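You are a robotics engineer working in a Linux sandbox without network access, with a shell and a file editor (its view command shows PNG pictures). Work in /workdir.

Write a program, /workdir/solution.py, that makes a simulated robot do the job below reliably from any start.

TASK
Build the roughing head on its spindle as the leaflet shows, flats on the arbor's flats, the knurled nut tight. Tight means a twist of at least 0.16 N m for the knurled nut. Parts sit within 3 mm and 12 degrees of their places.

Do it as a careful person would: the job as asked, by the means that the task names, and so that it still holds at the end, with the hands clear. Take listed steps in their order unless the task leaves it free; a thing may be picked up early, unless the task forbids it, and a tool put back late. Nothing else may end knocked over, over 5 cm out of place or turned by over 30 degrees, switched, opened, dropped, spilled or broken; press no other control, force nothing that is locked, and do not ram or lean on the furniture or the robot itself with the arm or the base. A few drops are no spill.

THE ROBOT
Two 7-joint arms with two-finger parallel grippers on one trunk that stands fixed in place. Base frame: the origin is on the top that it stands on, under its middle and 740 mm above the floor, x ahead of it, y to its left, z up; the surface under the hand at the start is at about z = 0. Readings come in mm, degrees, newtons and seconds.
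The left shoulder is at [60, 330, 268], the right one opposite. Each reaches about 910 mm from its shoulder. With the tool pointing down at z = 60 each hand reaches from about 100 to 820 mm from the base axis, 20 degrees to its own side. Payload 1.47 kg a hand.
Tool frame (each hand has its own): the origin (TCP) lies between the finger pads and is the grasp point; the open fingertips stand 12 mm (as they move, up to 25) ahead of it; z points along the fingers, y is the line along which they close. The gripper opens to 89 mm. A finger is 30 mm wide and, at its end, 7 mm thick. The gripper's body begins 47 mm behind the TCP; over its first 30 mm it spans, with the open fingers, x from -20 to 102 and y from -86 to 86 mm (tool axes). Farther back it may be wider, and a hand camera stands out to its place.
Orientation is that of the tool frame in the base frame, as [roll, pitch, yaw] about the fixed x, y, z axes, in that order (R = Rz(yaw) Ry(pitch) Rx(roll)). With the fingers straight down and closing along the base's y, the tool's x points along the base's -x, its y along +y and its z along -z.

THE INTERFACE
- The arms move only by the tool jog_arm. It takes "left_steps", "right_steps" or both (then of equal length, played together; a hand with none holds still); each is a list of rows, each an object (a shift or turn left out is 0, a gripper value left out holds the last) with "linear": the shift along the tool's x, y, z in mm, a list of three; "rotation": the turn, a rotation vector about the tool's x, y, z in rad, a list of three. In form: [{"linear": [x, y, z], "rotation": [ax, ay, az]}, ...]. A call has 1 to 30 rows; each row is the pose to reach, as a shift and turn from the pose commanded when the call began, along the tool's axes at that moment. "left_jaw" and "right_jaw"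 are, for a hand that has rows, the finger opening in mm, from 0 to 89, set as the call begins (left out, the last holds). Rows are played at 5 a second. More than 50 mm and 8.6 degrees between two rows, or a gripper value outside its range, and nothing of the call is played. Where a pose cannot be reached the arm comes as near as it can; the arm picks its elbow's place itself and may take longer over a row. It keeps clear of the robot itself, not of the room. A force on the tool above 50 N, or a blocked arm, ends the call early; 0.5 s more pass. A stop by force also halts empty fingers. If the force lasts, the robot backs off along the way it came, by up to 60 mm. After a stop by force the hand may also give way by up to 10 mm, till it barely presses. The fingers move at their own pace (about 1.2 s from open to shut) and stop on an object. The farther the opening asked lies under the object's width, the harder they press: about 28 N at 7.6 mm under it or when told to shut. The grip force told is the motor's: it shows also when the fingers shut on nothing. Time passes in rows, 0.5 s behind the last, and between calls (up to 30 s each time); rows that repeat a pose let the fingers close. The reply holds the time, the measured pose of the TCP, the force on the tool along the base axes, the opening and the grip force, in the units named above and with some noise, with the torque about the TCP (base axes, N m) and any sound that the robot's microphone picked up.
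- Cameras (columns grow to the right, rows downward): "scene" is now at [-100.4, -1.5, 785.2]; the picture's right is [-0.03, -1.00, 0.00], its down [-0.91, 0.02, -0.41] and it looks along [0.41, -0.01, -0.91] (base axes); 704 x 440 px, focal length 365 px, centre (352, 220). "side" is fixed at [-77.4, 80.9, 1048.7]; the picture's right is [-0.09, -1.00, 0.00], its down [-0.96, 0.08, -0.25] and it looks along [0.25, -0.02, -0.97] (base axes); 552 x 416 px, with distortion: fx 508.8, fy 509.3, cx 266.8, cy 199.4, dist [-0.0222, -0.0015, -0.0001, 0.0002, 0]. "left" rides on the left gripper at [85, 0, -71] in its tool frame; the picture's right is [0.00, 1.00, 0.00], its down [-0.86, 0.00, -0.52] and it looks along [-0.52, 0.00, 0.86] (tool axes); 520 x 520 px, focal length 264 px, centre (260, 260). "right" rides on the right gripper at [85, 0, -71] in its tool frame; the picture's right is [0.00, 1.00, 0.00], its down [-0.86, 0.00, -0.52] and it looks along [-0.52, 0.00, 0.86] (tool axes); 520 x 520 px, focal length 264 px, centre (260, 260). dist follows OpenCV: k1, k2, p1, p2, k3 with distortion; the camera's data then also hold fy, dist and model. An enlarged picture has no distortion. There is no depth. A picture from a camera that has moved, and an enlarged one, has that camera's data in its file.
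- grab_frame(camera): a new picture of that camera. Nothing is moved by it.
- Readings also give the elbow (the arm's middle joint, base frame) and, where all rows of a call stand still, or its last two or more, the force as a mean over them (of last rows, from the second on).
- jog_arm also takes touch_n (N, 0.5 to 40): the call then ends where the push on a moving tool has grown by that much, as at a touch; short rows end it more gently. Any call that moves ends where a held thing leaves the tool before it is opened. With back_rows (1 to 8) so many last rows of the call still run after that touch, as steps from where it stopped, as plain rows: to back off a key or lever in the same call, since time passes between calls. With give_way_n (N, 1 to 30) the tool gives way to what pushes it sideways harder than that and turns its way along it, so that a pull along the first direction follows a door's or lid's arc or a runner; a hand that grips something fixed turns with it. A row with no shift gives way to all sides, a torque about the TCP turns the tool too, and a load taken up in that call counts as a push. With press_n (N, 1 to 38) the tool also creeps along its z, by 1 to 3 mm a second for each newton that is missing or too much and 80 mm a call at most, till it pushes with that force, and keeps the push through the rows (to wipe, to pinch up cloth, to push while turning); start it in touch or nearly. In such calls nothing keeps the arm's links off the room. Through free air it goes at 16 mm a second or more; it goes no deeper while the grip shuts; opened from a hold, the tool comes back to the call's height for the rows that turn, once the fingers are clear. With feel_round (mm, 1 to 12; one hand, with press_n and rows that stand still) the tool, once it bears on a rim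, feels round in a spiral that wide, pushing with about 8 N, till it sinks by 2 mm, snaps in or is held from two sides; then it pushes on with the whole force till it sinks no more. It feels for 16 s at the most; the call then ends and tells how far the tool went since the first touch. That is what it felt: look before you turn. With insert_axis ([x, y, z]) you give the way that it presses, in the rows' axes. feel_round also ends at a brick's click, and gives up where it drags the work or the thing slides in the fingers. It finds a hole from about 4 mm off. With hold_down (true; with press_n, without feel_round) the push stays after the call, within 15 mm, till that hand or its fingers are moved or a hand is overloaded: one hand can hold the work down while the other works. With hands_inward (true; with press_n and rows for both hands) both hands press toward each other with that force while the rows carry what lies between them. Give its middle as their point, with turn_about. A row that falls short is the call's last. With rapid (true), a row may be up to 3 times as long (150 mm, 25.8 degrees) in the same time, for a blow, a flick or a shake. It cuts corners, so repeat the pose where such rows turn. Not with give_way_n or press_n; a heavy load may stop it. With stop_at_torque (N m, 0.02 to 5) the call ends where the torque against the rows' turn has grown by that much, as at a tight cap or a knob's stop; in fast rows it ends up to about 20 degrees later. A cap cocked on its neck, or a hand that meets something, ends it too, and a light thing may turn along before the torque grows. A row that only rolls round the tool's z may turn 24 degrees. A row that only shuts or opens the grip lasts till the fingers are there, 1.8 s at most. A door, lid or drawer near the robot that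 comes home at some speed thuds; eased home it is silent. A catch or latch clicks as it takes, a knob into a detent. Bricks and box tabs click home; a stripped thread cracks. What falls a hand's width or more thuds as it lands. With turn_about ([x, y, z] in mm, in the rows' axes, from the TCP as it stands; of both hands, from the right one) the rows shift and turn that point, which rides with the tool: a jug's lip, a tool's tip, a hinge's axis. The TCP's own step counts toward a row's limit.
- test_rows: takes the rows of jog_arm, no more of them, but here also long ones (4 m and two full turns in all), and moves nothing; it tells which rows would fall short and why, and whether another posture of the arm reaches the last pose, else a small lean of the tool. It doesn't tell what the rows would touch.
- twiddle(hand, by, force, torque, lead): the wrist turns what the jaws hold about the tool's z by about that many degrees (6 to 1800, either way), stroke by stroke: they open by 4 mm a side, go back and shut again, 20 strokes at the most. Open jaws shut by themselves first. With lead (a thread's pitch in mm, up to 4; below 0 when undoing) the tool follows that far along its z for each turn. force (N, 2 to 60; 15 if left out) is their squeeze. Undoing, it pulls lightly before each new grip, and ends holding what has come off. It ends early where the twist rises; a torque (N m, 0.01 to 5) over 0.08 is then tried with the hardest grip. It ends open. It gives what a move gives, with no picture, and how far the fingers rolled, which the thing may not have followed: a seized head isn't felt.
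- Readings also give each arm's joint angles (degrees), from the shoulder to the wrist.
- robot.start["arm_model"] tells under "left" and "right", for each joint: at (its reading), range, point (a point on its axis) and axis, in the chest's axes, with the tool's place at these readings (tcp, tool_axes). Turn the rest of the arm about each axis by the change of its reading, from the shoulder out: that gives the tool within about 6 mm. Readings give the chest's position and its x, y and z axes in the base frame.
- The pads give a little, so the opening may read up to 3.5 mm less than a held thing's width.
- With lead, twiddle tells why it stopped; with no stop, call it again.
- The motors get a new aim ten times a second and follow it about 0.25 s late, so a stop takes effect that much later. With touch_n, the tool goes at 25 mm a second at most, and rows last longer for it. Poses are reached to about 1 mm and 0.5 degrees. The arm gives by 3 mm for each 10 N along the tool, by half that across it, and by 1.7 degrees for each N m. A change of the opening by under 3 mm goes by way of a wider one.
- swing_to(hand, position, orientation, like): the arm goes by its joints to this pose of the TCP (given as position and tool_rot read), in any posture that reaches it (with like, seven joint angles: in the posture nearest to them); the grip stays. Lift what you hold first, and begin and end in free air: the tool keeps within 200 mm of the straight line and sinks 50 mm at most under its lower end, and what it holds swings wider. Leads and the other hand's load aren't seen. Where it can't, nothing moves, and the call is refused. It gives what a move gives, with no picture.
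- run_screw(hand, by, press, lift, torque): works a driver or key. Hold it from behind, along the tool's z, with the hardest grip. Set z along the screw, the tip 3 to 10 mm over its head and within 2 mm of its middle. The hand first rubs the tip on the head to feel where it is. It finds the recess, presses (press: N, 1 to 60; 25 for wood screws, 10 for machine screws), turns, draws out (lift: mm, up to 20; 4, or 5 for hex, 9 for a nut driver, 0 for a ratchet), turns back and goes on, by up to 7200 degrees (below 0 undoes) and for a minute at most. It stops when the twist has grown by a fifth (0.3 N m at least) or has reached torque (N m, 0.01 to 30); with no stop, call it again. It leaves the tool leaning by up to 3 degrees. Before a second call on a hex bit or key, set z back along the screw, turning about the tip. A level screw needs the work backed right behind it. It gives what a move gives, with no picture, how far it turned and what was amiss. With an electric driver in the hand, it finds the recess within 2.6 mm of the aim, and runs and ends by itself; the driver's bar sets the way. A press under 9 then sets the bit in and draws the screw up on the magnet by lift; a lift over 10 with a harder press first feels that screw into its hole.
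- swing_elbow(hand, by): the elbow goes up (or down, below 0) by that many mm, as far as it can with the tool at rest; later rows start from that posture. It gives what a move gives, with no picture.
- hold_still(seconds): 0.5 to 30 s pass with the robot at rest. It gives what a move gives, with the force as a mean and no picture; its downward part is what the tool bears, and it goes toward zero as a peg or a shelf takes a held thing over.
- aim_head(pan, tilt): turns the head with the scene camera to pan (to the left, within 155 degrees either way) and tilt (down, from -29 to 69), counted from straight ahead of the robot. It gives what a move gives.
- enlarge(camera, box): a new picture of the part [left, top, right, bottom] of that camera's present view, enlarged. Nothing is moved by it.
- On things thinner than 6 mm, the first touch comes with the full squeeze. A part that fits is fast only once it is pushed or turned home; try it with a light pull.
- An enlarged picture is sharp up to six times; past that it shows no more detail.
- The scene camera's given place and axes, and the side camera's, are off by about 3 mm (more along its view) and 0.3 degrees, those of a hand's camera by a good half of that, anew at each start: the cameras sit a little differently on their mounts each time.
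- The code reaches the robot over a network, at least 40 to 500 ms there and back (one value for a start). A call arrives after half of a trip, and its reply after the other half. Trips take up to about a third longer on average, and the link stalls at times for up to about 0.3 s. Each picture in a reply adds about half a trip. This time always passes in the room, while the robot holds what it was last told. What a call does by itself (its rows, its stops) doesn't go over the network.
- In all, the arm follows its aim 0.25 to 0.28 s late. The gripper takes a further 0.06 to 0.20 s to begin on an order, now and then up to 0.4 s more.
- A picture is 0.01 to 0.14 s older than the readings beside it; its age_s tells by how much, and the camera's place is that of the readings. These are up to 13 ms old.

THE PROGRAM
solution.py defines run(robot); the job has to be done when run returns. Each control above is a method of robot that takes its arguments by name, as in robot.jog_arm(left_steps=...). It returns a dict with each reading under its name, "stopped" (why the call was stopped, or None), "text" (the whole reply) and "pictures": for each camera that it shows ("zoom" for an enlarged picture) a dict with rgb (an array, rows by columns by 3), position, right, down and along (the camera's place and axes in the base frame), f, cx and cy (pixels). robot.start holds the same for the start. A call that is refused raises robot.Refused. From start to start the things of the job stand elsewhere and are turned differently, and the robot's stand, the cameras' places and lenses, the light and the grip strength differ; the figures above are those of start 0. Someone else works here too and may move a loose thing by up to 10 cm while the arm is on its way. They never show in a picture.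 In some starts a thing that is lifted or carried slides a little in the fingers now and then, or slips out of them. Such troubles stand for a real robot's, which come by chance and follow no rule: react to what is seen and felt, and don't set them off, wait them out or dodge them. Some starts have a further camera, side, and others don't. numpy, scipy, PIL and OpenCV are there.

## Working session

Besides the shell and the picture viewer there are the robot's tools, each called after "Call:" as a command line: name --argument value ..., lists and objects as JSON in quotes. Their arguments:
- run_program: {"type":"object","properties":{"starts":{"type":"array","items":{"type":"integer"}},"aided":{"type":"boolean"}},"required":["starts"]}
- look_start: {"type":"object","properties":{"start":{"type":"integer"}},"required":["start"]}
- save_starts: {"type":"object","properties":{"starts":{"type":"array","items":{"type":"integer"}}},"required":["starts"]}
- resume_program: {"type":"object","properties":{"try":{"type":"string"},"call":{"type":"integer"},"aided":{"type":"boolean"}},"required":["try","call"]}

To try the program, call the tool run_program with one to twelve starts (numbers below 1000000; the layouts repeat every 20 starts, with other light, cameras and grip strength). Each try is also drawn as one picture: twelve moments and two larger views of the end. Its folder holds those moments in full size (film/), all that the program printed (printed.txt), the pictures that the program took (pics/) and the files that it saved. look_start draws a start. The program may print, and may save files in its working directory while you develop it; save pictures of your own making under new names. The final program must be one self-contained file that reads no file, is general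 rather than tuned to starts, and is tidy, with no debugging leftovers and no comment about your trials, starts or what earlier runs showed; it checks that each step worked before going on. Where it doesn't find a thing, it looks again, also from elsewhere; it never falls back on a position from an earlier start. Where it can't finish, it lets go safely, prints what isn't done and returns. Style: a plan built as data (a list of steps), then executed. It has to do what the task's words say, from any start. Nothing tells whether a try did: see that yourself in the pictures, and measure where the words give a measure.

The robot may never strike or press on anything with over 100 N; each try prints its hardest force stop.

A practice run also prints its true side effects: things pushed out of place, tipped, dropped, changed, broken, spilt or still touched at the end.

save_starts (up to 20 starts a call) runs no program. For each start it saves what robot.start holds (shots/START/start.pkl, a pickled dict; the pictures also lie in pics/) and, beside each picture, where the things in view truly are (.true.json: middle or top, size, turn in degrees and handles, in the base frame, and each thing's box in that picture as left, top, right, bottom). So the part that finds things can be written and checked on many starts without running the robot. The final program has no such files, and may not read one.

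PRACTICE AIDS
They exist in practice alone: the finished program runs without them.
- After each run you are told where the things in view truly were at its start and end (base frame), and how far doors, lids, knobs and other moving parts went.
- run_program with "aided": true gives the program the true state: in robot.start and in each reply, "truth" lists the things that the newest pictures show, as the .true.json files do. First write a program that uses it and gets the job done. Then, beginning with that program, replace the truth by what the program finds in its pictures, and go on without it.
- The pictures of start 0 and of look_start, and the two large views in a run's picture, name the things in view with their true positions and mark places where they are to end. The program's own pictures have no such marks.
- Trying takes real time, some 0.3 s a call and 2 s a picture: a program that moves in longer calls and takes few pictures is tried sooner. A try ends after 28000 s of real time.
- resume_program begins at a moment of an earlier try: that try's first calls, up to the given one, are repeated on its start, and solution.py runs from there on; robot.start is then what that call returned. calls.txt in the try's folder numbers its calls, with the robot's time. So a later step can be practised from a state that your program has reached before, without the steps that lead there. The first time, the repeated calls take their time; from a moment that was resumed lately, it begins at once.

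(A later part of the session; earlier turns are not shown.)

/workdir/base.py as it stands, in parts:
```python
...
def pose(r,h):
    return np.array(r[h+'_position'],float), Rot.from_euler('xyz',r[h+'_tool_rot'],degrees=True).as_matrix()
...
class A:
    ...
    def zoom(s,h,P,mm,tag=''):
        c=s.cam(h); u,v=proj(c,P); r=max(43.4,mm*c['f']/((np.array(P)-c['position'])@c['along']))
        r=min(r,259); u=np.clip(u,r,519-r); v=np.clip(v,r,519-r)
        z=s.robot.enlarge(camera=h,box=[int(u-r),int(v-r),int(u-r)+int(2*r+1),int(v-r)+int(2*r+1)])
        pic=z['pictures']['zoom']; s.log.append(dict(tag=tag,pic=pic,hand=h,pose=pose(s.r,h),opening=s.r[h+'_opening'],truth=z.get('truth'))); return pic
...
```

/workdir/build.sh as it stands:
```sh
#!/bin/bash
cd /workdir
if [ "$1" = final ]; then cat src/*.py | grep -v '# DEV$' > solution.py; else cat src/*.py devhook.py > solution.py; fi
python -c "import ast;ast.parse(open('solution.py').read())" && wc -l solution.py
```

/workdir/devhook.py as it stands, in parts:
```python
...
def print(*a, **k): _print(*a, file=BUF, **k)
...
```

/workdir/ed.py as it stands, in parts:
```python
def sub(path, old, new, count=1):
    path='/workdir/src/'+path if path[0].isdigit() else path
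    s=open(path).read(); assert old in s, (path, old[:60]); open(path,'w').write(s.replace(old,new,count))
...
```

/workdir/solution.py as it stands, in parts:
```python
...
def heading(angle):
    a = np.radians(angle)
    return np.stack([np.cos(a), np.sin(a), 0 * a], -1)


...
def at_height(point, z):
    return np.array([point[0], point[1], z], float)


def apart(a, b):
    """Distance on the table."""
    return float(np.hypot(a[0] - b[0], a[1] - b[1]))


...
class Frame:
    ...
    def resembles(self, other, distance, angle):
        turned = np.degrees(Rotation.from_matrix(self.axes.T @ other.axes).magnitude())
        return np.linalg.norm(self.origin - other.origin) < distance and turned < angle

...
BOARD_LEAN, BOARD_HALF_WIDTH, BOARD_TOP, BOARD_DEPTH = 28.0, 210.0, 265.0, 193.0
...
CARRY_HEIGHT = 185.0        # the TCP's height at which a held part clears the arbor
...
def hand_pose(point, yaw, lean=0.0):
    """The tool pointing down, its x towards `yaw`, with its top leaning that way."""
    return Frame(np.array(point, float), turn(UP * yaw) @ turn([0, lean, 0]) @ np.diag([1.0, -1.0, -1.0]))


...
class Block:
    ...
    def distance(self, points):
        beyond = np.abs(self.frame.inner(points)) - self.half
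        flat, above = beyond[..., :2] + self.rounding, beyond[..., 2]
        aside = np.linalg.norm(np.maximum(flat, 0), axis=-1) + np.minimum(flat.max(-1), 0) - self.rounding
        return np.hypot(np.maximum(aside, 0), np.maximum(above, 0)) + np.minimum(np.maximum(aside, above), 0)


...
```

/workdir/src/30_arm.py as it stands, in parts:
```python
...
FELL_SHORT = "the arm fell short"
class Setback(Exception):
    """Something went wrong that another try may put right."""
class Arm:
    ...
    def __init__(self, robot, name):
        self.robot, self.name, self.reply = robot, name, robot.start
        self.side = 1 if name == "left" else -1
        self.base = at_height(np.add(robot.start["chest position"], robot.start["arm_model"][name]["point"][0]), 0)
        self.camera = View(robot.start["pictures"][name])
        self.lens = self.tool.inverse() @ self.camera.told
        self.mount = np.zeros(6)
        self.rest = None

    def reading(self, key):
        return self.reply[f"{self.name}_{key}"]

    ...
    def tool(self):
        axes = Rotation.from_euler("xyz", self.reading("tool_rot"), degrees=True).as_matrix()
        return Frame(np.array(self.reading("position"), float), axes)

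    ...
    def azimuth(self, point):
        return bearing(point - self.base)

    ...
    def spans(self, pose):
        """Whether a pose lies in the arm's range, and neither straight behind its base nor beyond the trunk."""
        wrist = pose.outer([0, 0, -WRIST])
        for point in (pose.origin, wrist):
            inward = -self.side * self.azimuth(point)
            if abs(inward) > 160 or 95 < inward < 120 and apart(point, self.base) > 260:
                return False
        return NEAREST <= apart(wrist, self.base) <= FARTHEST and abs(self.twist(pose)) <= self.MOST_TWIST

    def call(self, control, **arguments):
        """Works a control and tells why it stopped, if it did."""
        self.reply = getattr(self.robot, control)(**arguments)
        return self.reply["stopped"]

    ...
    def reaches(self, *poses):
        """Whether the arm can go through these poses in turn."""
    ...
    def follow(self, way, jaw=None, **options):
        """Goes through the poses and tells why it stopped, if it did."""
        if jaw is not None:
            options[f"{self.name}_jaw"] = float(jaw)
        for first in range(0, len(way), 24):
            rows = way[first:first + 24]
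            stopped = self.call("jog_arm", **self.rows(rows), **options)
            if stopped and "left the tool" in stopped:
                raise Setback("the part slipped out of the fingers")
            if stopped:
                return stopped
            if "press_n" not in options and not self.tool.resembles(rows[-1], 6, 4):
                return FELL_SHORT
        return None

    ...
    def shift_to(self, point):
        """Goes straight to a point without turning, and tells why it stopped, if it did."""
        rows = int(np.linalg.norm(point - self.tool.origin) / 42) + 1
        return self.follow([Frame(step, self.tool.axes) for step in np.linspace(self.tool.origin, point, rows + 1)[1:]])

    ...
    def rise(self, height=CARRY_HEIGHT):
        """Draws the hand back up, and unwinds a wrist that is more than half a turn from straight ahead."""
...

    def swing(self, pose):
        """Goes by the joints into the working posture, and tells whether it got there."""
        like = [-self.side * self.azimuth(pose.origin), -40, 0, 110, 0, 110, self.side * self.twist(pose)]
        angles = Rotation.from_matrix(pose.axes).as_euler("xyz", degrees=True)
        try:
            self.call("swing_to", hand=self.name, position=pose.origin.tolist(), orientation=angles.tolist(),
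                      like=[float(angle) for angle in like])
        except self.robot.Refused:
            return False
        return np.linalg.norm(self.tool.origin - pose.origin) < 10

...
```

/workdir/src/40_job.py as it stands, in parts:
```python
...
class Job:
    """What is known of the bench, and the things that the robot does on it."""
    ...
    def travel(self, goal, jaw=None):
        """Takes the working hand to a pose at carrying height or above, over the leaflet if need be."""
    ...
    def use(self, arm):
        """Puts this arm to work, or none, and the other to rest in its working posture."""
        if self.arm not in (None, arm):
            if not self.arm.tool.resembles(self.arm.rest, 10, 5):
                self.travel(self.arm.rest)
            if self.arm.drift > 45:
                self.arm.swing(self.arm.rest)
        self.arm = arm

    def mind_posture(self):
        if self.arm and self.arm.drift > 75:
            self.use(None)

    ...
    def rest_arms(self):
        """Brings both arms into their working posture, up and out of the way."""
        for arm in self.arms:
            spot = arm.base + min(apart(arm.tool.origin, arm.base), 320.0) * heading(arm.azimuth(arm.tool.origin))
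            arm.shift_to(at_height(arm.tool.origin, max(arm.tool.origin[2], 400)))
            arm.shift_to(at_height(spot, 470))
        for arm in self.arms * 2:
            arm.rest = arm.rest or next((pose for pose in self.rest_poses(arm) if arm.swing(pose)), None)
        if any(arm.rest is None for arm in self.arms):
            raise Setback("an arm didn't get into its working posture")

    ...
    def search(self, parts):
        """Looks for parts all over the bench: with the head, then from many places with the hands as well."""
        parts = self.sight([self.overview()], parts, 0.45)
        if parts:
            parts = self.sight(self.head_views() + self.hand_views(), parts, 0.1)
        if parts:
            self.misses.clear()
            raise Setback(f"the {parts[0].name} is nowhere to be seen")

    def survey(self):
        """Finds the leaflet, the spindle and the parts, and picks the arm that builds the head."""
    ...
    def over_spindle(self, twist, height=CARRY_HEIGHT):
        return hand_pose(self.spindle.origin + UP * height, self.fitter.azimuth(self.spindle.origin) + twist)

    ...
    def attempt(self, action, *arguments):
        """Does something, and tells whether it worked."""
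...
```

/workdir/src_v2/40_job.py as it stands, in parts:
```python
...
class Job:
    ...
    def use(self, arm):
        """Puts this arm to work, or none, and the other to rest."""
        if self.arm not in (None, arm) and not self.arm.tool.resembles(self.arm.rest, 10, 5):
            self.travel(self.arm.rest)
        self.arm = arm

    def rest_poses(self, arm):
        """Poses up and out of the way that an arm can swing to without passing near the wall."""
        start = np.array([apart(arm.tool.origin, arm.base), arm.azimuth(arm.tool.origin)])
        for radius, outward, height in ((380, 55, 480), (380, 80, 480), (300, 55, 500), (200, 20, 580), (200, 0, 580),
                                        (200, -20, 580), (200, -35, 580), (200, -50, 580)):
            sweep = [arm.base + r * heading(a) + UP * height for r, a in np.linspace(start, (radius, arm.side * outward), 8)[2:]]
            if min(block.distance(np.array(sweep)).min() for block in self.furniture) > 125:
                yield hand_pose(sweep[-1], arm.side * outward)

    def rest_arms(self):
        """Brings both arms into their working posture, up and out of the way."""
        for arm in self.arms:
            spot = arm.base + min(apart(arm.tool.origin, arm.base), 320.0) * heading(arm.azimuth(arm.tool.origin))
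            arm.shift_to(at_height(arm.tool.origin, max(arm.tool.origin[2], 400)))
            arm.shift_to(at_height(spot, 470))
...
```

Call:
run_program --starts '[1410,1411,1412,1413,1414,1415,1416,1417,1418,1419]'

```text
start 1410: the program ran to its end; ended at 579 s after 201 calls; force stops 0; side effects: none; picture: runs/038_start1410/film.png
truly, at the start (base frame, mm): back flange middle [464.0, 79.0, 6.0], turned -167.0 degrees; steel wire wheel middle [297.0, 312.0, 7.0], turned 107.0 degrees; brass wire wheel middle [528.0, 208.0, 7.0], turned 65.0 degrees; front flange middle [217.0, -94.0, 6.0], turned -180.0 degrees; knurled nut middle [95.0, 193.0, 8.0], turned -107.0 degrees; leaflet middle [575.0, -53.0, 133.0], turned -136.0 degrees
truly, at the end (base frame, mm): back flange middle [347.0, 149.0, 76.0], turned -135.0 degrees; steel wire wheel middle [347.0, 149.0, 88.0], turned 45.0 degrees; brass wire wheel middle [347.0, 149.0, 101.0], turned 45.0 degrees; front flange middle [346.0, 149.0, 113.0], turned -135.0 degrees; knurled nut middle [346.0, 149.0, 127.0], turned -1.0 degrees
Setback: the front flange doesn't show in the fingers
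The roughing head is built and its nut is tight.

start 1411: the program ran to its end; ended at 435 s after 158 calls; force stops 0; side effects: none; picture: runs/038_start1411/film.png
truly, at the start (base frame, mm): back flange middle [105.0, 124.0, 6.0], turned -49.0 degrees; steel wire wheel middle [171.0, -34.0, 7.0], turned -138.0 degrees; brass wire wheel middle [370.0, -50.0, 7.0], turned 113.0 degrees; front flange middle [151.0, -200.0, 6.0], turned 72.0 degrees; knurled nut middle [253.0, -367.0, 8.0], turned 150.0 degrees; leaflet middle [556.0, -27.0, 133.0], turned -91.0 degrees
truly, at the end (base frame, mm): back flange middle [290.0, -99.0, 76.0], turned -94.0 degrees; steel wire wheel middle [290.0, -99.0, 88.0], turned -90.0 degrees; brass wire wheel middle [290.0, -99.0, 101.0], turned 91.0 degrees; front flange middle [290.0, -99.0, 113.0], turned 89.0 degrees; knurled nut middle [290.0, -100.0, 127.0], turned -87.0 degrees
The roughing head is built and its nut is tight.

start 1412: the program ran to its end; ended at 710 s after 292 calls; force stops 0; side effects: none; picture: runs/038_start1412/film.png
truly, at the start (base frame, mm): back flange middle [285.0, 28.0, 6.0], turned -134.0 degrees; steel wire wheel middle [400.0, -319.0, 7.0], turned -82.0 degrees; brass wire wheel middle [395.0, -228.0, 7.0], turned -165.0 degrees; front flange middle [386.0, -59.0, 6.0], turned -175.0 degrees; knurled nut middle [205.0, -204.0, 8.0], turned 123.0 degrees; leaflet middle [573.0, -86.0, 133.0], turned -87.0 degrees; parts bin middle [600.0, -550.0, 35.0], turned -87.0 degrees
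truly, at the end (base frame, mm): back flange middle [290.0, -100.0, 76.0], turned -92.0 degrees; steel wire wheel middle [290.0, -100.0, 88.0], turned 88.0 degrees; brass wire wheel middle [290.0, -101.0, 101.0], turned -91.0 degrees; front flange middle [290.0, -100.0, 113.0], turned -96.0 degrees; knurled nut middle [290.0, -100.0, 127.0], turned -163.0 degrees
Setback: the part slipped out of the fingers
Setback: the part slipped out of the fingers
Setback: the part slipped out of the fingers
Setback: the part slipped out of the fingers
Setback: the part slipped out of the fingers
Setback: the right hand didn't get to its place: the arm fell short
Setback: the right hand didn't get to its place: the arm fell short
Setback: the right hand didn't get to its place: the arm fell short
Setback: the right hand didn't get to its place: the arm fell short
Setback: the right hand didn't get to its place: the arm fell short
Setback: the right hand didn't get to its place: the arm fell short
Setback: the right hand didn't get to its place: the arm fell short
Setback: the right hand didn't get to its place: the arm fell short
Setback: the right hand didn't get to its place: the arm fell short
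Setback: the right hand didn't get to its place: the arm fell short
Setback: the right hand didn't get to its place: the arm fell short
Setback: the right hand didn't get to its place: the arm fell short
Setback: the right hand didn't get to its place: the arm fell short
Setback: the right hand didn't get to its place: the arm fell short
Setback: the right hand didn't get to its place: the arm fell short
Setback: the right hand didn't get to its place: the arm fell short
Setback: the right hand didn't get to its place: the arm fell short
Not done: take the hands clear

start 1413: the program ran to its end; ended at 449 s after 166 calls; force stops 0; side effects: none; picture: runs/038_start1413/film.png
truly, at the start (base frame, mm): back flange middle [432.0, -231.0, 6.0], turned -44.0 degrees; steel wire wheel middle [159.0, -139.0, 7.0], turned -125.0 degrees; brass wire wheel middle [278.0, 48.0, 7.0], turned 166.0 degrees; front flange middle [259.0, -285.0, 6.0], turned 125.0 degrees; knurled nut middle [345.0, -24.0, 8.0], turned -55.0 degrees; leaflet middle [609.0, 8.0, 133.0], turned -82.0 degrees
truly, at the end (base frame, mm): back flange middle [340.0, -150.0, 76.0], turned -89.0 degrees; steel wire wheel middle [340.0, -151.0, 88.0], turned -90.0 degrees; brass wire wheel middle [340.0, -150.0, 101.0], turned 89.0 degrees; front flange middle [340.0, -149.0, 113.0], turned 90.0 degrees; knurled nut middle [340.0, -150.0, 127.0], turned -9.0 degrees
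The roughing head is built and its nut is tight.

start 1414: the program ran to its end; ended at 441 s after 185 calls; force stops 0; side effects: none; picture: runs/038_start1414/film.png
truly, at the start (base frame, mm): back flange middle [185.0, 131.0, 6.0], turned 113.0 degrees; steel wire wheel middle [338.0, 191.0, 7.0], turned -22.0 degrees; brass wire wheel middle [201.0, -42.0, 7.0], turned -84.0 degrees; front flange middle [66.0, -160.0, 6.0], turned -19.0 degrees; knurled nut middle [164.0, 35.0, 8.0], turned 26.0 degrees; leaflet middle [542.0, -16.0, 133.0], turned -151.0 degrees
truly, at the end (base frame, mm): back flange middle [276.0, 78.0, 76.0], turned 44.0 degrees; steel wire wheel middle [276.0, 78.0, 88.0], turned 45.0 degrees; brass wire wheel middle [276.0, 78.0, 101.0], turned -136.0 degrees; front flange middle [276.0, 77.0, 113.0], turned 44.0 degrees; knurled nut middle [276.0, 78.0, 127.0], turned 39.0 degrees
The roughing head is built and its nut is tight.

start 1415: the program ran to its end; ended at 470 s after 159 calls; force stops 0; side effects: none; picture: runs/038_start1415/film.png
truly, at the start (base frame, mm): back flange middle [361.0, -22.0, 6.0], turned 81.0 degrees; steel wire wheel middle [448.0, -76.0, 7.0], turned 72.0 degrees; brass wire wheel middle [250.0, -203.0, 7.0], turned -42.0 degrees; front flange middle [246.0, -321.0, 6.0], turned 21.0 degrees; knurled nut middle [382.0, -341.0, 8.0], turned 21.0 degrees; leaflet middle [573.0, 49.0, 133.0], turned -41.0 degrees
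truly, at the end (base frame, mm): back flange middle [346.0, -148.0, 76.0], turned 133.0 degrees; steel wire wheel middle [346.0, -148.0, 88.0], turned 135.0 degrees; brass wire wheel middle [346.0, -148.0, 101.0], turned -48.0 degrees; front flange middle [346.0, -148.0, 113.0], turned 132.0 degrees; knurled nut middle [346.0, -149.0, 127.0], turned 125.0 degrees
The roughing head is built and its nut is tight.

start 1416: the program ran to its end; ended at 495 s after 198 calls; force stops 0; side effects: none; picture: runs/038_start1416/film.png
truly, at the start (base frame, mm): back flange middle [179.0, -107.0, 6.0], turned 50.0 degrees; steel wire wheel middle [408.0, -423.0, 7.0], turned 59.0 degrees; brass wire wheel middle [193.0, -254.0, 7.0], turned 177.0 degrees; front flange middle [514.0, -240.0, 6.0], turned -142.0 degrees; knurled nut middle [367.0, -282.0, 8.0], turned -104.0 degrees; leaflet middle [567.0, -3.0, 133.0], turned -41.0 degrees
truly, at the end (base frame, mm): back flange middle [347.0, -149.0, 76.0], turned -47.0 degrees; steel wire wheel middle [347.0, -149.0, 88.0], turned 134.0 degrees; brass wire wheel middle [347.0, -149.0, 101.0], turned 134.0 degrees; front flange middle [347.0, -149.0, 113.0], turned -46.0 degrees; knurled nut middle [346.0, -149.0, 127.0], turned 35.0 degrees
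Setback: the part slipped out of the fingers
Setback: the part slipped out of the fingers
The roughing head is built and its nut is tight.

start 1417: the program ran to its end; ended at 486 s after 172 calls; force stops 0; side effects: none; picture: runs/038_start1417/film.png
truly, at the start (base frame, mm): back flange middle [129.0, -135.0, 6.0], turned -33.0 degrees; steel wire wheel middle [243.0, -307.0, 7.0], turned 76.0 degrees; brass wire wheel middle [200.0, 49.0, 7.0], turned 32.0 degrees; front flange middle [297.0, 88.0, 6.0], turned 22.0 degrees; knurled nut middle [377.0, -147.0, 8.0], turned 13.0 degrees; parts bin middle [600.0, -550.0, 35.0], turned -87.0 degrees; leaflet middle [556.0, -75.0, 133.0], turned -83.0 degrees
truly, at the end (base frame, mm): back flange middle [290.0, -99.0, 76.0], turned -88.0 degrees; steel wire wheel middle [290.0, -100.0, 88.0], turned 90.0 degrees; brass wire wheel middle [290.0, -99.0, 101.0], turned 91.0 degrees; front flange middle [290.0, -100.0, 113.0], turned 90.0 degrees; knurled nut middle [290.0, -100.0, 127.0], turned 139.0 degrees
Setback: the part slipped out of the fingers
The roughing head is built and its nut is tight.

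start 1418: the program ran to its end; ended at 423 s after 162 calls; force stops 0; side effects: none; picture: runs/038_start1418/film.png
truly, at the start (base frame, mm): back flange middle [416.0, 323.0, 6.0], turned -146.0 degrees; steel wire wheel middle [251.0, 314.0, 7.0], turned 8.0 degrees; brass wire wheel middle [165.0, 213.0, 7.0], turned 135.0 degrees; front flange middle [303.0, -154.0, 6.0], turned 72.0 degrees; knurled nut middle [216.0, -81.0, 8.0], turned 85.0 degrees; leaflet middle [578.0, 211.0, 133.0], turned -86.0 degrees
truly, at the end (base frame, mm): back flange middle [290.0, 200.0, 76.0], turned 90.0 degrees; steel wire wheel middle [290.0, 200.0, 88.0], turned 89.0 degrees; brass wire wheel middle [290.0, 199.0, 101.0], turned 89.0 degrees; front flange middle [290.0, 199.0, 113.0], turned 91.0 degrees; knurled nut middle [290.0, 200.0, 127.0], turned -162.0 degrees
The roughing head is built and its nut is tight.

start 1419: the program ran to its end; ended at 406 s after 158 calls; force stops 0; side effects: none; picture: runs/038_start1419/film.png
truly, at the start (base frame, mm): back flange middle [322.0, 104.0, 6.0], turned -121.0 degrees; steel wire wheel middle [480.0, -168.0, 7.0], turned -105.0 degrees; brass wire wheel middle [219.0, -104.0, 7.0], turned -149.0 degrees; front flange middle [400.0, -396.0, 6.0], turned -178.0 degrees; knurled nut middle [199.0, -203.0, 8.0], turned -52.0 degrees; parts bin middle [650.0, -650.0, 35.0], turned -87.0 degrees; leaflet middle [638.0, -130.0, 133.0], turned -87.0 degrees
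truly, at the end (base frame, mm): back flange middle [340.0, -199.0, 76.0], turned -91.0 degrees; steel wire wheel middle [340.0, -200.0, 88.0], turned 88.0 degrees; brass wire wheel middle [340.0, -199.0, 101.0], turned 89.0 degrees; front flange middle [340.0, -199.0, 113.0], turned -91.0 degrees; knurled nut middle [340.0, -200.0, 127.0], turned -15.0 degrees
The roughing head is built and its nut is tight.
```

View /workdir/runs/038_start1412/film.png

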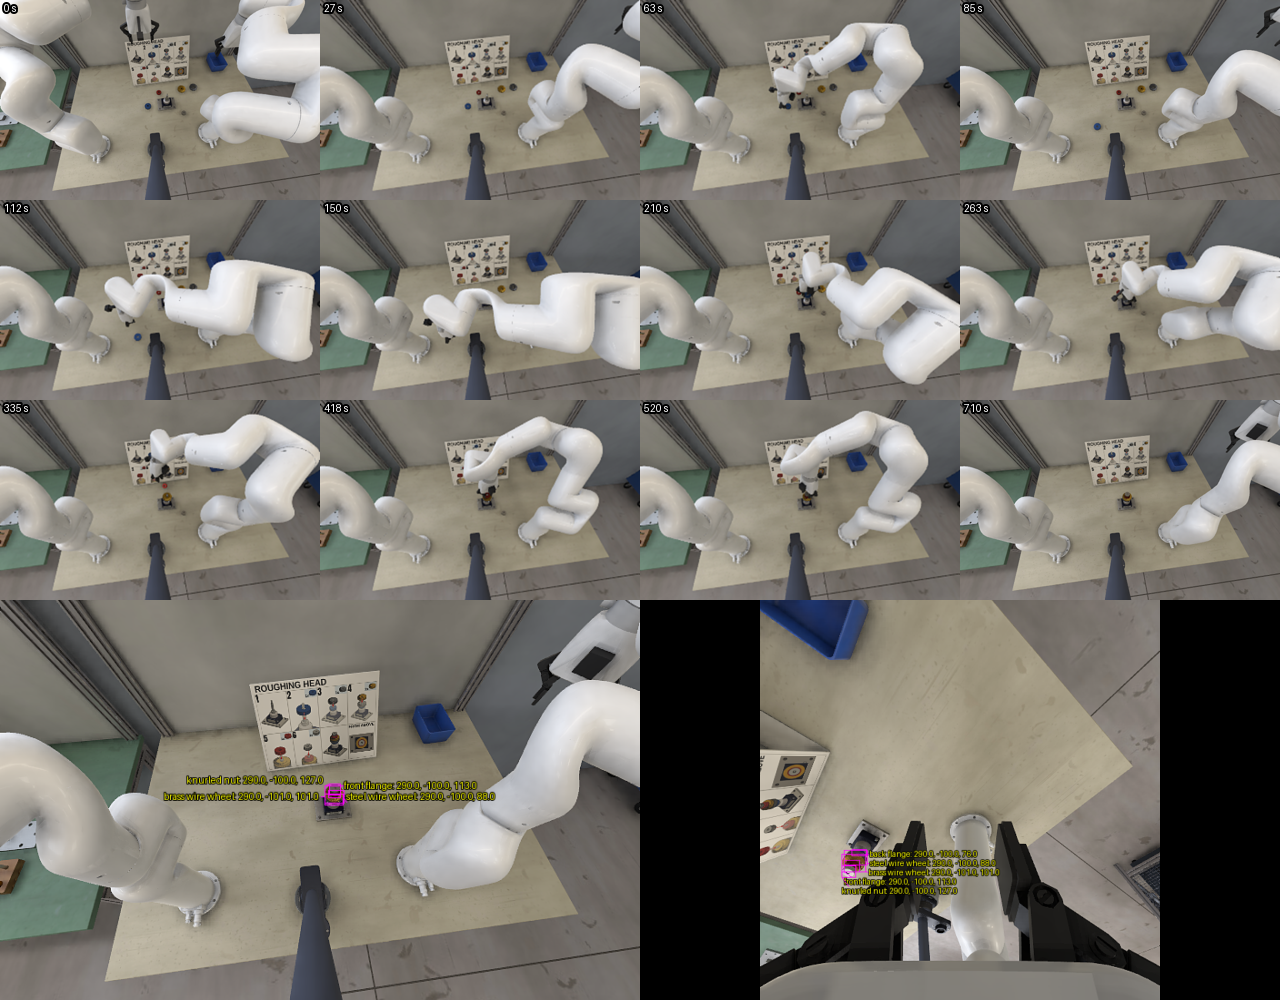

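```bash
cd /workdir; tail -62 runs/038_start1412/calls.txt | awk '{printf "%s %s %s;",$1,$2,substr($4,1,3)}'; echo; grep -c swing runs/038_start1412/calls.txt; python - <<'E'
import json,glob
for f in sorted(glob.glob('/workdir/runs/038_start1412/pics/*zoom.json'))[-10:]:
    d=json.load(open(f)); print(f.split('/')[-1][:3], [round(x) for x in d.get('position')],end='; ')
print()
for f in sorted(glob.glob('/workdir/runs/038_start1410/pics/*zoom.json'))[14:34]:
    d=json.load(open(f)); print(f.split('/')[-1][:3], [round(x) for x in d.get('position')],end='; ')
E
```

```text
231 507.6 jog;232 508.6 jog;233 509.5 jog;234 511.4 jog;235 513.2 jog;236 518.1 jog;237 520.3 jog;238 521.3 jog;239 521.6 enl;240 525.4 jog;241 526.4 jog;242 530.7 jog;243 531.7 jog;244 532.1 enl;245 534.5 jog;246 536.6 jog;247 537.6 jog;248 538.7 jog;249 604.3 twi;250 605.3 jog;251 608.1 jog;252 608.4 enl;253 614.3 jog;254 615.4 jog;255 617.5 jog;256 618.5 jog;257 619.5 jog;258 620.6 jog;259 672.4 twi;260 673.4 jog;261 676.1 jog;262 676.4 enl;263 680.0 jog;264 681.1 jog;265 682.1 jog;266 683.1 jog;267 684.1 jog;268 685.2 jog;269 686.2 jog;270 687.2 jog;271 688.2 jog;272 689.2 jog;273 690.3 jog;274 691.3 jog;275 692.3 jog;276 693.3 jog;277 694.3 jog;278 695.3 jog;279 696.3 jog;280 697.3 jog;281 698.4 jog;282 699.4 jog;283 700.4 jog;284 701.5 jog;285 702.5 jog;286 703.5 jog;287 704.5 jog;288 705.5 jog;289 706.5 jog;290 707.5 jog;291 708.5 jog;292 709.5 jog;
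2
234 [372, -78, 254]; 240 [341, -158, 233]; 242 [311, -170, 127]; 257 [420, -208, 258]; 260 [427, -206, 149]; 267 [300, -14, 259]; 278 [340, -169, 253]; 283 [351, -41, 256]; 292 [319, -180, 255]; 303 [373, -86, 256]; 
088 [389, 80, 254]; 092 [610, 181, 255]; 095 [607, 186, 143]; 102 [414, 97, 254]; 112 [412, 104, 251]; 115 [256, -178, 256]; 118 [247, -171, 148]; 126 [423, 115, 258]; 128 [422, 115, 257]; 131 [190, -26, 223]; 134 [220, 1, 118]; 136 [196, -27, 223]; 137 [196, -27, 223]; 140 [168, 40, 234]; 144 [263, -52, 235]; 163 [296, -43, 254]; 165 [292, -42, 147]; 173 [391, 221, 258]; 184 [418, 102, 258]; 187 [185, 25, 211]; 
```

```bash
cd /workdir && cp -r src src_v4 && python - <<'E'
from ed import *
A,J='src/30_arm.py','src/40_job.py'
sub(A,'''        self.rest = None

''','''        self.rest = None
        self.cramped = False        # whether it fell short of a pose since it last swung into its working posture

''')
sub(A,'''        if stopped:
            raise Setback(f"the {self.name} hand didn't get to its place: {stopped}")
''','''        if stopped:
            self.cramped |= stopped == FELL_SHORT
            raise Setback(f"the {self.name} hand didn't get to its place: {stopped}")
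''')
sub(A,'''    def swing(self, pose):
''','''    def draw_in(self):
        """Takes the hand up and in towards the arm's base, where it has room to swing."""
        spot = self.base + min(apart(self.tool.origin, self.base), 320.0) * heading(self.azimuth(self.tool.origin))
        self.shift_to(at_height(self.tool.origin, max(self.tool.origin[2], 400)))
        self.shift_to(at_height(spot, 470))

    def swing(self, pose):
''')
sub(A,'''            return False
        return np.linalg.norm(self.tool.origin - pose.origin) < 10
''','''            return False
        self.cramped = False
        return np.linalg.norm(self.tool.origin - pose.origin) < 10
''')
sub(J,'''        """Puts this arm to work, or none, and the other to rest in its working posture."""
        if self.arm not in (None, arm):
            if not self.arm.tool.resembles(self.arm.rest, 10, 5):
                self.travel(self.arm.rest)
            if self.arm.drift > 45:
                self.arm.swing(self.arm.rest)
        self.arm = arm

    def mind_posture(self):
        if self.arm and self.arm.drift > 75:
''','''        """Puts this arm to work, or none, and the other to rest."""
        if self.arm not in (None, arm):
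            self.retire()
        self.arm = arm

    def retire(self):
        """Takes the working arm to rest, and back into its working posture if it has left that."""
        arm = self.arm
        arm.rise()
        if not arm.tool.resembles(arm.rest, 10, 5) and not self.attempt(Job.travel, arm.rest):
            arm.draw_in()
        if (arm.cramped or arm.drift > 45) and arm.tool.origin[2] > BOARD_TOP + 70:
            arm.swing(arm.rest)
        if np.linalg.norm(arm.tool.origin - arm.rest.origin) > 90:
            raise Setback(f"the {arm.name} arm doesn't get out of the way")

    def mind_posture(self):
        if self.arm and (self.arm.cramped or self.arm.drift > 75):
''')
sub(J,'''            spot = arm.base + min(apart(arm.tool.origin, arm.base), 320.0) * heading(arm.azimuth(arm.tool.origin))
            arm.shift_to(at_height(arm.tool.origin, max(arm.tool.origin[2], 400)))
            arm.shift_to(at_height(spot, 470))
''','''            arm.draw_in()
''')
sub(J,'''f"the {parts[0].name} is nowhere to be seen"''','''f"the {parts[0].name} is nowhere within sight and reach"''')
E
cat > exp_retire.py <<'E'

def _exp(robot):
    job = Job(robot); job.survey()
    def st(arm): return '%s %s J%s' % (arm.name, arm.tool.origin.round(), np.round(arm.reading('joint angles')).astype(int))
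    for arm in job.free_arms:
        # 1: falls short at once, from over the spindle and over the farthest part
        far = max((p for p in job.places.values() if 260 < apart(p, arm.base) < 640), key=lambda p: apart(p, arm.base), default=job.spindle.origin)
        for place in (job.spindle.origin, far):
            job.use(arm); pose = hand_pose(at_height(place, CARRY_HEIGHT), arm.azimuth(place))
            if not arm.reaches(pose): continue
            job.travel(pose); before = st(arm); tr = Job.travel
            def bad(self, *a): self.arm.cramped = True; raise Setback('forced')
            Job.travel = bad
            ok = job.attempt(Job.withdraw); Job.travel = tr
            print('DROP', ok, before.split(' J')[0], '->', st(arm), arm.cramped)
    # 2: a really drifted posture
    arm = job.fitter; job.use(arm); pose = job.over_spindle(0)
    job.travel(pose)
    for k in range(3):
        try: arm.call('swing_elbow', hand=arm.name, by=-70)
        except robot.Refused as e: print('DROP refused', e); break
        if job.wall.distance(np.array(arm.reading('elbow'), float)) < 260: break
    before = st(arm); ok = job.attempt(Job.withdraw); print('DROP drifted', ok, before); print('DROP  ->', st(arm))
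_run = _exp
E
./build.sh && cat exp_retire.py >> solution.py
```

```text
1562 solution.py
```

Call:
run_program --starts '[12,6,10,16]' --aided true

```text
start 12: the program ran to its end; ended at 92 s after 33 calls; force stops 0; side effects: none; picture: runs/039_start12/film.png
truly, at the start (base frame, mm): back flange middle [285.0, 28.0, 6.0], turned -134.0 degrees; steel wire wheel middle [400.0, -319.0, 7.0], turned -82.0 degrees; brass wire wheel middle [395.0, -228.0, 7.0], turned -165.0 degrees; front flange middle [386.0, -59.0, 6.0], turned -175.0 degrees; knurled nut middle [205.0, -204.0, 8.0], turned 123.0 degrees; leaflet middle [573.0, -86.0, 133.0], turned -87.0 degrees; parts bin middle [600.0, -550.0, 35.0], turned -87.0 degrees
truly, at the end (base frame, mm): back flange middle [285.0, 28.0, 6.0], turned -134.0 degrees; steel wire wheel middle [400.0, -319.0, 7.0], turned -82.0 degrees; brass wire wheel middle [395.0, -228.0, 7.0], turned -165.0 degrees; front flange middle [386.0, -59.0, 6.0], turned -175.0 degrees; knurled nut middle [205.0, -204.0, 8.0], turned 123.0 degrees
DROP True left [ 293. -100.  182.] -> left [276. 643. 479.] J[-78 -12  18  87   4 105  -4] False
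DROP True left [ 211. -202.  185.] -> left [278. 641. 480.] J[-78 -13  19  87   4 105  -4] False
DROP True right [ 289. -102.  186.] -> right [ 277. -642.  480.] J[-78 -12  18  87   4 105  -4] False
DROP True right [387. -57. 184.] -> right [ 280. -641.  481.] J[-78 -12  18  87   4 105  -4] False
DROP drifted True right [ 293. -103.  182.] J[-36 -71  62 143  56  90 -49]
DROP  -> right [ 276. -639.  480.] J[-94 -15  31  88   8 105  -8] cpu 16

start 6: the program ran to its end; ended at 78 s after 29 calls; force stops 0; side effects: none; picture: runs/039_start6/film.png
truly, at the start (base frame, mm): back flange middle [374.0, 162.0, 6.0], turned -33.0 degrees; steel wire wheel middle [289.0, 21.0, 7.0], turned -82.0 degrees; brass wire wheel middle [172.0, 251.0, 7.0], turned 56.0 degrees; front flange middle [264.0, 310.0, 6.0], turned -142.0 degrees; knurled nut middle [376.0, -15.0, 8.0], turned 1.0 degrees; leaflet middle [556.0, 184.0, 133.0], turned -88.0 degrees; parts bin middle [600.0, -250.0, 35.0], turned -87.0 degrees
truly, at the end (base frame, mm): back flange middle [374.0, 162.0, 6.0], turned -33.0 degrees; steel wire wheel middle [289.0, 21.0, 7.0], turned -82.0 degrees; brass wire wheel middle [172.0, 251.0, 7.0], turned 56.0 degrees; front flange middle [264.0, 310.0, 6.0], turned -142.0 degrees; knurled nut middle [376.0, -15.0, 8.0], turned 1.0 degrees
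DROP True left [287. 205. 185.] -> left [279. 641. 480.] J[-78 -12  18  87   4 105  -4] False
DROP True left [380.  -9. 186.] -> left [277. 642. 480.] J[-78 -12  18  87   4 105  -4] False
DROP True right [286. 205. 185.] -> right [ 277. -642.  480.] J[-78 -12  18  87   4 105  -4] False
DROP drifted True left [287. 204. 186.] J[-50 -89  54 152  57 105 -57]
DROP  -> left [277. 641. 481.] J[-96 -15  32  87   8 105  -8] cpu 17

start 10: the program ran to its end; ended at 57 s after 22 calls; force stops 0; side effects: none; picture: runs/039_start10/film.png
truly, at the start (base frame, mm): back flange middle [464.0, 79.0, 6.0], turned -167.0 degrees; steel wire wheel middle [297.0, 312.0, 7.0], turned 107.0 degrees; brass wire wheel middle [528.0, 208.0, 7.0], turned 65.0 degrees; front flange middle [217.0, -94.0, 6.0], turned -180.0 degrees; knurled nut middle [95.0, 193.0, 8.0], turned -107.0 degrees; leaflet middle [575.0, -53.0, 133.0], turned -136.0 degrees
truly, at the end (base frame, mm): back flange middle [464.0, 79.0, 6.0], turned -167.0 degrees; steel wire wheel middle [297.0, 312.0, 7.0], turned 107.0 degrees; brass wire wheel middle [528.0, 208.0, 7.0], turned 65.0 degrees; front flange middle [217.0, -94.0, 6.0], turned -180.0 degrees; knurled nut middle [95.0, 193.0, 8.0], turned -107.0 degrees
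DROP True left [347. 148. 182.] -> left [276. 643. 480.] J[-78 -12  18  87   4 105  -4] False
DROP True left [530. 203. 182.] -> left [279. 639. 480.] J[-78 -13  19  87   4 105  -4] False
DROP drifted True left [347. 150. 187.] J[-50 -69  63 141  56  89 -48]
DROP  -> left [279. 640. 476.] J[-103  -16   37   88   10  105  -10] cpu 16

start 16: the program ran to its end; ended at 60 s after 22 calls; force stops 0; side effects: none; picture: runs/039_start16/film.png
truly, at the start (base frame, mm): back flange middle [179.0, -107.0, 6.0], turned 50.0 degrees; steel wire wheel middle [408.0, -423.0, 7.0], turned 59.0 degrees; brass wire wheel middle [193.0, -254.0, 7.0], turned 177.0 degrees; front flange middle [514.0, -240.0, 6.0], turned -142.0 degrees; knurled nut middle [367.0, -282.0, 8.0], turned -104.0 degrees; leaflet middle [567.0, -3.0, 133.0], turned -41.0 degrees
truly, at the end (base frame, mm): back flange middle [179.0, -107.0, 6.0], turned 50.0 degrees; steel wire wheel middle [408.0, -423.0, 7.0], turned 59.0 degrees; brass wire wheel middle [193.0, -254.0, 7.0], turned 177.0 degrees; front flange middle [514.0, -240.0, 6.0], turned -142.0 degrees; knurled nut middle [367.0, -282.0, 8.0], turned -104.0 degrees
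DROP True right [ 344. -147.  185.] -> right [ 276. -643.  480.] J[-78 -12  18  87   4 105  -4] False
DROP True right [ 507. -235.  181.] -> right [ 280. -640.  480.] J[-78 -12  19  87   4 105  -4] False
DROP drifted True right [ 345. -151.  185.] J[-50 -70  63 142  57  89 -49]
DROP  -> right [ 278. -640.  481.] J[-105  -16   38   87   10  106  -10] cpu 17
```

```bash
cd /workdir && ./build.sh final && cp solution.py v/final_v3.py && md5sum solution.py && grep -c "DEV\|_exp\|pickle" solution.py
```

```text
1453 solution.py
2975b5f7215dd769ba29cbd6a8beaafa  solution.py
0
```

Call:
run_program --starts '[1420,1421,1422,1423,1424,1425,1426,1427,1428,1429]'

```text
start 1420: the program ran to its end; ended at 579 s after 187 calls; force stops 0; side effects: none; picture: runs/040_start1420/film.png
truly, at the start (base frame, mm): back flange middle [139.0, 224.0, 6.0], turned -109.0 degrees; steel wire wheel middle [299.0, 47.0, 7.0], turned -162.0 degrees; brass wire wheel middle [275.0, 293.0, 7.0], turned -64.0 degrees; front flange middle [51.0, -160.0, 6.0], turned 101.0 degrees; knurled nut middle [166.0, -123.0, 8.0], turned 132.0 degrees; leaflet middle [497.0, 119.0, 133.0], turned -91.0 degrees
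truly, at the end (base frame, mm): back flange middle [190.0, 100.0, 76.0], turned -89.0 degrees; steel wire wheel middle [190.0, 101.0, 88.0], turned -90.0 degrees; brass wire wheel middle [190.0, 100.0, 101.0], turned -91.0 degrees; front flange middle [190.0, 100.0, 113.0], turned 87.0 degrees; knurled nut middle [190.0, 100.0, 127.0], turned -149.0 degrees
Setback: the part slipped out of the fingers
The roughing head is built and its nut is tight.

start 1421: the program ran to its end; ended at 443 s after 171 calls; force stops 0; side effects: none; picture: runs/040_start1421/film.png
truly, at the start (base frame, mm): back flange middle [88.0, -201.0, 6.0], turned 109.0 degrees; steel wire wheel middle [336.0, -212.0, 7.0], turned -30.0 degrees; brass wire wheel middle [179.0, 22.0, 7.0], turned -161.0 degrees; front flange middle [237.0, -293.0, 6.0], turned -162.0 degrees; knurled nut middle [144.0, -125.0, 8.0], turned -66.0 degrees; leaflet middle [522.0, -48.0, 133.0], turned -88.0 degrees
truly, at the end (base frame, mm): back flange middle [240.0, -149.0, 76.0], turned 88.0 degrees; steel wire wheel middle [240.0, -150.0, 88.0], turned -91.0 degrees; brass wire wheel middle [240.0, -150.0, 101.0], turned 93.0 degrees; front flange middle [240.0, -149.0, 113.0], turned -91.0 degrees; knurled nut middle [240.0, -150.0, 127.0], turned -108.0 degrees
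The roughing head is built and its nut is tight.

start 1422: the program ran to its end; ended at 396 s after 139 calls; force stops 0; side effects: none; picture: runs/040_start1422/film.png
truly, at the start (base frame, mm): back flange middle [373.0, -53.0, 6.0], turned -94.0 degrees; steel wire wheel middle [342.0, -282.0, 7.0], turned -32.0 degrees; brass wire wheel middle [164.0, -134.0, 7.0], turned 104.0 degrees; front flange middle [283.0, -492.0, 6.0], turned -8.0 degrees; knurled nut middle [386.0, -464.0, 8.0], turned -155.0 degrees; leaflet middle [570.0, -42.0, 133.0], turned -86.0 degrees
truly, at the end (base frame, mm): back flange middle [290.0, -150.0, 76.0], turned -93.0 degrees; steel wire wheel middle [290.0, -149.0, 88.0], turned -90.0 degrees; brass wire wheel middle [290.0, -150.0, 101.0], turned 90.0 degrees; front flange middle [290.0, -150.0, 113.0], turned 89.0 degrees; knurled nut middle [290.0, -150.0, 127.0], turned -25.0 degrees
The roughing head is built and its nut is tight.

start 1423: the program ran to its end; ended at 464 s after 173 calls; force stops 0; side effects: none; picture: runs/040_start1423/film.png
truly, at the start (base frame, mm): back flange middle [177.0, -43.0, 6.0], turned 96.0 degrees; steel wire wheel middle [183.0, -317.0, 7.0], turned 165.0 degrees; brass wire wheel middle [306.0, -275.0, 7.0], turned 12.0 degrees; front flange middle [222.0, -194.0, 6.0], turned -11.0 degrees; knurled nut middle [421.0, -320.0, 8.0], turned -33.0 degrees; leaflet middle [531.0, 5.0, 133.0], turned -106.0 degrees; parts bin middle [600.0, -550.0, 35.0], turned -87.0 degrees
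truly, at the end (base frame, mm): back flange middle [290.0, -100.0, 76.0], turned 86.0 degrees; steel wire wheel middle [290.0, -99.0, 88.0], turned -90.0 degrees; brass wire wheel middle [290.0, -100.0, 101.0], turned 90.0 degrees; front flange middle [290.0, -101.0, 113.0], turned 92.0 degrees; knurled nut middle [290.0, -100.0, 127.0], turned 81.0 degrees
The roughing head is built and its nut is tight.

start 1424: the program ran to its end; ended at 506 s after 206 calls; force stops 0; side effects: none; picture: runs/040_start1424/film.png
truly, at the start (base frame, mm): back flange middle [149.0, -177.0, 6.0], turned -2.0 degrees; steel wire wheel middle [53.0, -113.0, 7.0], turned -15.0 degrees; brass wire wheel middle [320.0, 131.0, 7.0], turned -160.0 degrees; front flange middle [363.0, -278.0, 6.0], turned 69.0 degrees; knurled nut middle [230.0, -375.0, 8.0], turned -95.0 degrees; parts bin middle [550.0, -550.0, 35.0], turned -87.0 degrees; leaflet middle [550.0, -117.0, 133.0], turned -90.0 degrees
truly, at the end (base frame, mm): back flange middle [240.0, -100.0, 76.0], turned 91.0 degrees; steel wire wheel middle [240.0, -100.0, 88.0], turned -91.0 degrees; brass wire wheel middle [240.0, -100.0, 101.0], turned -90.0 degrees; front flange middle [240.0, -100.0, 113.0], turned 87.0 degrees; knurled nut middle [240.0, -100.0, 127.0], turned 9.0 degrees
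The roughing head is built and its nut is tight.

start 1425: the program ran to its end; ended at 505 s after 184 calls; force stops 0; side effects: none; picture: runs/040_start1425/film.png
truly, at the start (base frame, mm): back flange middle [407.0, -42.0, 6.0], turned 157.0 degrees; steel wire wheel middle [190.0, 14.0, 7.0], turned 25.0 degrees; brass wire wheel middle [231.0, 161.0, 7.0], turned 44.0 degrees; front flange middle [185.0, -159.0, 6.0], turned -76.0 degrees; knurled nut middle [258.0, -324.0, 8.0], turned -42.0 degrees; leaflet middle [587.0, -104.0, 133.0], turned -85.0 degrees
truly, at the end (base frame, mm): back flange middle [290.0, -101.0, 76.0], turned 90.0 degrees; steel wire wheel middle [290.0, -99.0, 88.0], turned 90.0 degrees; brass wire wheel middle [290.0, -99.0, 101.0], turned 89.0 degrees; front flange middle [290.0, -100.0, 113.0], turned -87.0 degrees; knurled nut middle [290.0, -100.0, 127.0], turned 137.0 degrees
Setback: the fingers didn't get hold of the front flange
Setback: the part slipped out of the fingers
The roughing head is built and its nut is tight.

start 1426: the program ran to its end; ended at 605 s after 198 calls; force stops 0; side effects: none; picture: runs/040_start1426/film.png
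truly, at the start (base frame, mm): back flange middle [374.0, 162.0, 6.0], turned -33.0 degrees; steel wire wheel middle [289.0, 21.0, 7.0], turned -82.0 degrees; brass wire wheel middle [172.0, 251.0, 7.0], turned 56.0 degrees; front flange middle [264.0, 310.0, 6.0], turned -142.0 degrees; knurled nut middle [376.0, -15.0, 8.0], turned 1.0 degrees; leaflet middle [556.0, 184.0, 133.0], turned -88.0 degrees
truly, at the end (base frame, mm): back flange middle [290.0, 200.0, 76.0], turned -91.0 degrees; steel wire wheel middle [290.0, 200.0, 88.0], turned -91.0 degrees; brass wire wheel middle [290.0, 200.0, 101.0], turned 90.0 degrees; front flange middle [290.0, 200.0, 113.0], turned -94.0 degrees; knurled nut middle [290.0, 200.0, 127.0], turned 96.0 degrees
Setback: the part slipped out of the fingers
Setback: the part slipped out of the fingers
Setback: the fingers didn't get down round the front flange
The roughing head is built and its nut is tight.

start 1427: the program ran to its end; ended at 495 s after 179 calls; force stops 0; side effects: none; picture: runs/040_start1427/film.png
truly, at the start (base frame, mm): back flange middle [368.0, -148.0, 6.0], turned -80.0 degrees; steel wire wheel middle [175.0, -212.0, 7.0], turned -146.0 degrees; brass wire wheel middle [377.0, 12.0, 7.0], turned 29.0 degrees; front flange middle [296.0, -245.0, 6.0], turned 79.0 degrees; knurled nut middle [402.0, -264.0, 8.0], turned 151.0 degrees; leaflet middle [551.0, -32.0, 133.0], turned -92.0 degrees; parts bin middle [600.0, -550.0, 35.0], turned -87.0 degrees
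truly, at the end (base frame, mm): back flange middle [290.0, -99.0, 76.0], turned -90.0 degrees; steel wire wheel middle [290.0, -99.0, 88.0], turned -89.0 degrees; brass wire wheel middle [290.0, -99.0, 101.0], turned 90.0 degrees; front flange middle [290.0, -99.0, 113.0], turned 89.0 degrees; knurled nut middle [290.0, -100.0, 127.0], turned -156.0 degrees
Setback: the fingers didn't get hold of the back flange
The roughing head is built and its nut is tight.

start 1428: the program ran to its end; ended at 557 s after 208 calls; force stops 0; side effects: none; picture: runs/040_start1428/film.png
truly, at the start (base frame, mm): back flange middle [196.0, 118.0, 6.0], turned -27.0 degrees; steel wire wheel middle [140.0, -239.0, 7.0], turned 101.0 degrees; brass wire wheel middle [377.0, -235.0, 7.0], turned -122.0 degrees; front flange middle [132.0, -130.0, 6.0], turned 172.0 degrees; knurled nut middle [210.0, -13.0, 8.0], turned 45.0 degrees; leaflet middle [590.0, -85.0, 133.0], turned -94.0 degrees; parts bin middle [600.0, -550.0, 35.0], turned -87.0 degrees
truly, at the end (base frame, mm): back flange middle [290.0, -99.0, 76.0], turned -92.0 degrees; steel wire wheel middle [290.0, -100.0, 88.0], turned 87.0 degrees; brass wire wheel middle [290.0, -100.0, 101.0], turned -91.0 degrees; front flange middle [290.0, -99.0, 113.0], turned 89.0 degrees; knurled nut middle [290.0, -100.0, 127.0], turned -89.0 degrees
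Setback: the part slipped out of the fingers
Setback: the part slipped out of the fingers
The roughing head is built and its nut is tight.

start 1429: the program ran to its end; ended at 421 s after 151 calls; force stops 0; side effects: none; picture: runs/040_start1429/film.png
truly, at the start (base frame, mm): back flange middle [246.0, 129.0, 6.0], turned -106.0 degrees; steel wire wheel middle [318.0, -13.0, 7.0], turned 31.0 degrees; brass wire wheel middle [136.0, 2.0, 7.0], turned -6.0 degrees; front flange middle [95.0, -173.0, 6.0], turned 160.0 degrees; knurled nut middle [287.0, -449.0, 8.0], turned 35.0 degrees; leaflet middle [536.0, 38.0, 133.0], turned -87.0 degrees
truly, at the end (base frame, mm): back flange middle [240.0, -100.0, 76.0], turned -91.0 degrees; steel wire wheel middle [240.0, -101.0, 88.0], turned 90.0 degrees; brass wire wheel middle [240.0, -100.0, 101.0], turned 90.0 degrees; front flange middle [240.0, -99.0, 113.0], turned 89.0 degrees; knurled nut middle [240.0, -100.0, 127.0], turned -169.0 degrees
The roughing head is built and its nut is tight.
```

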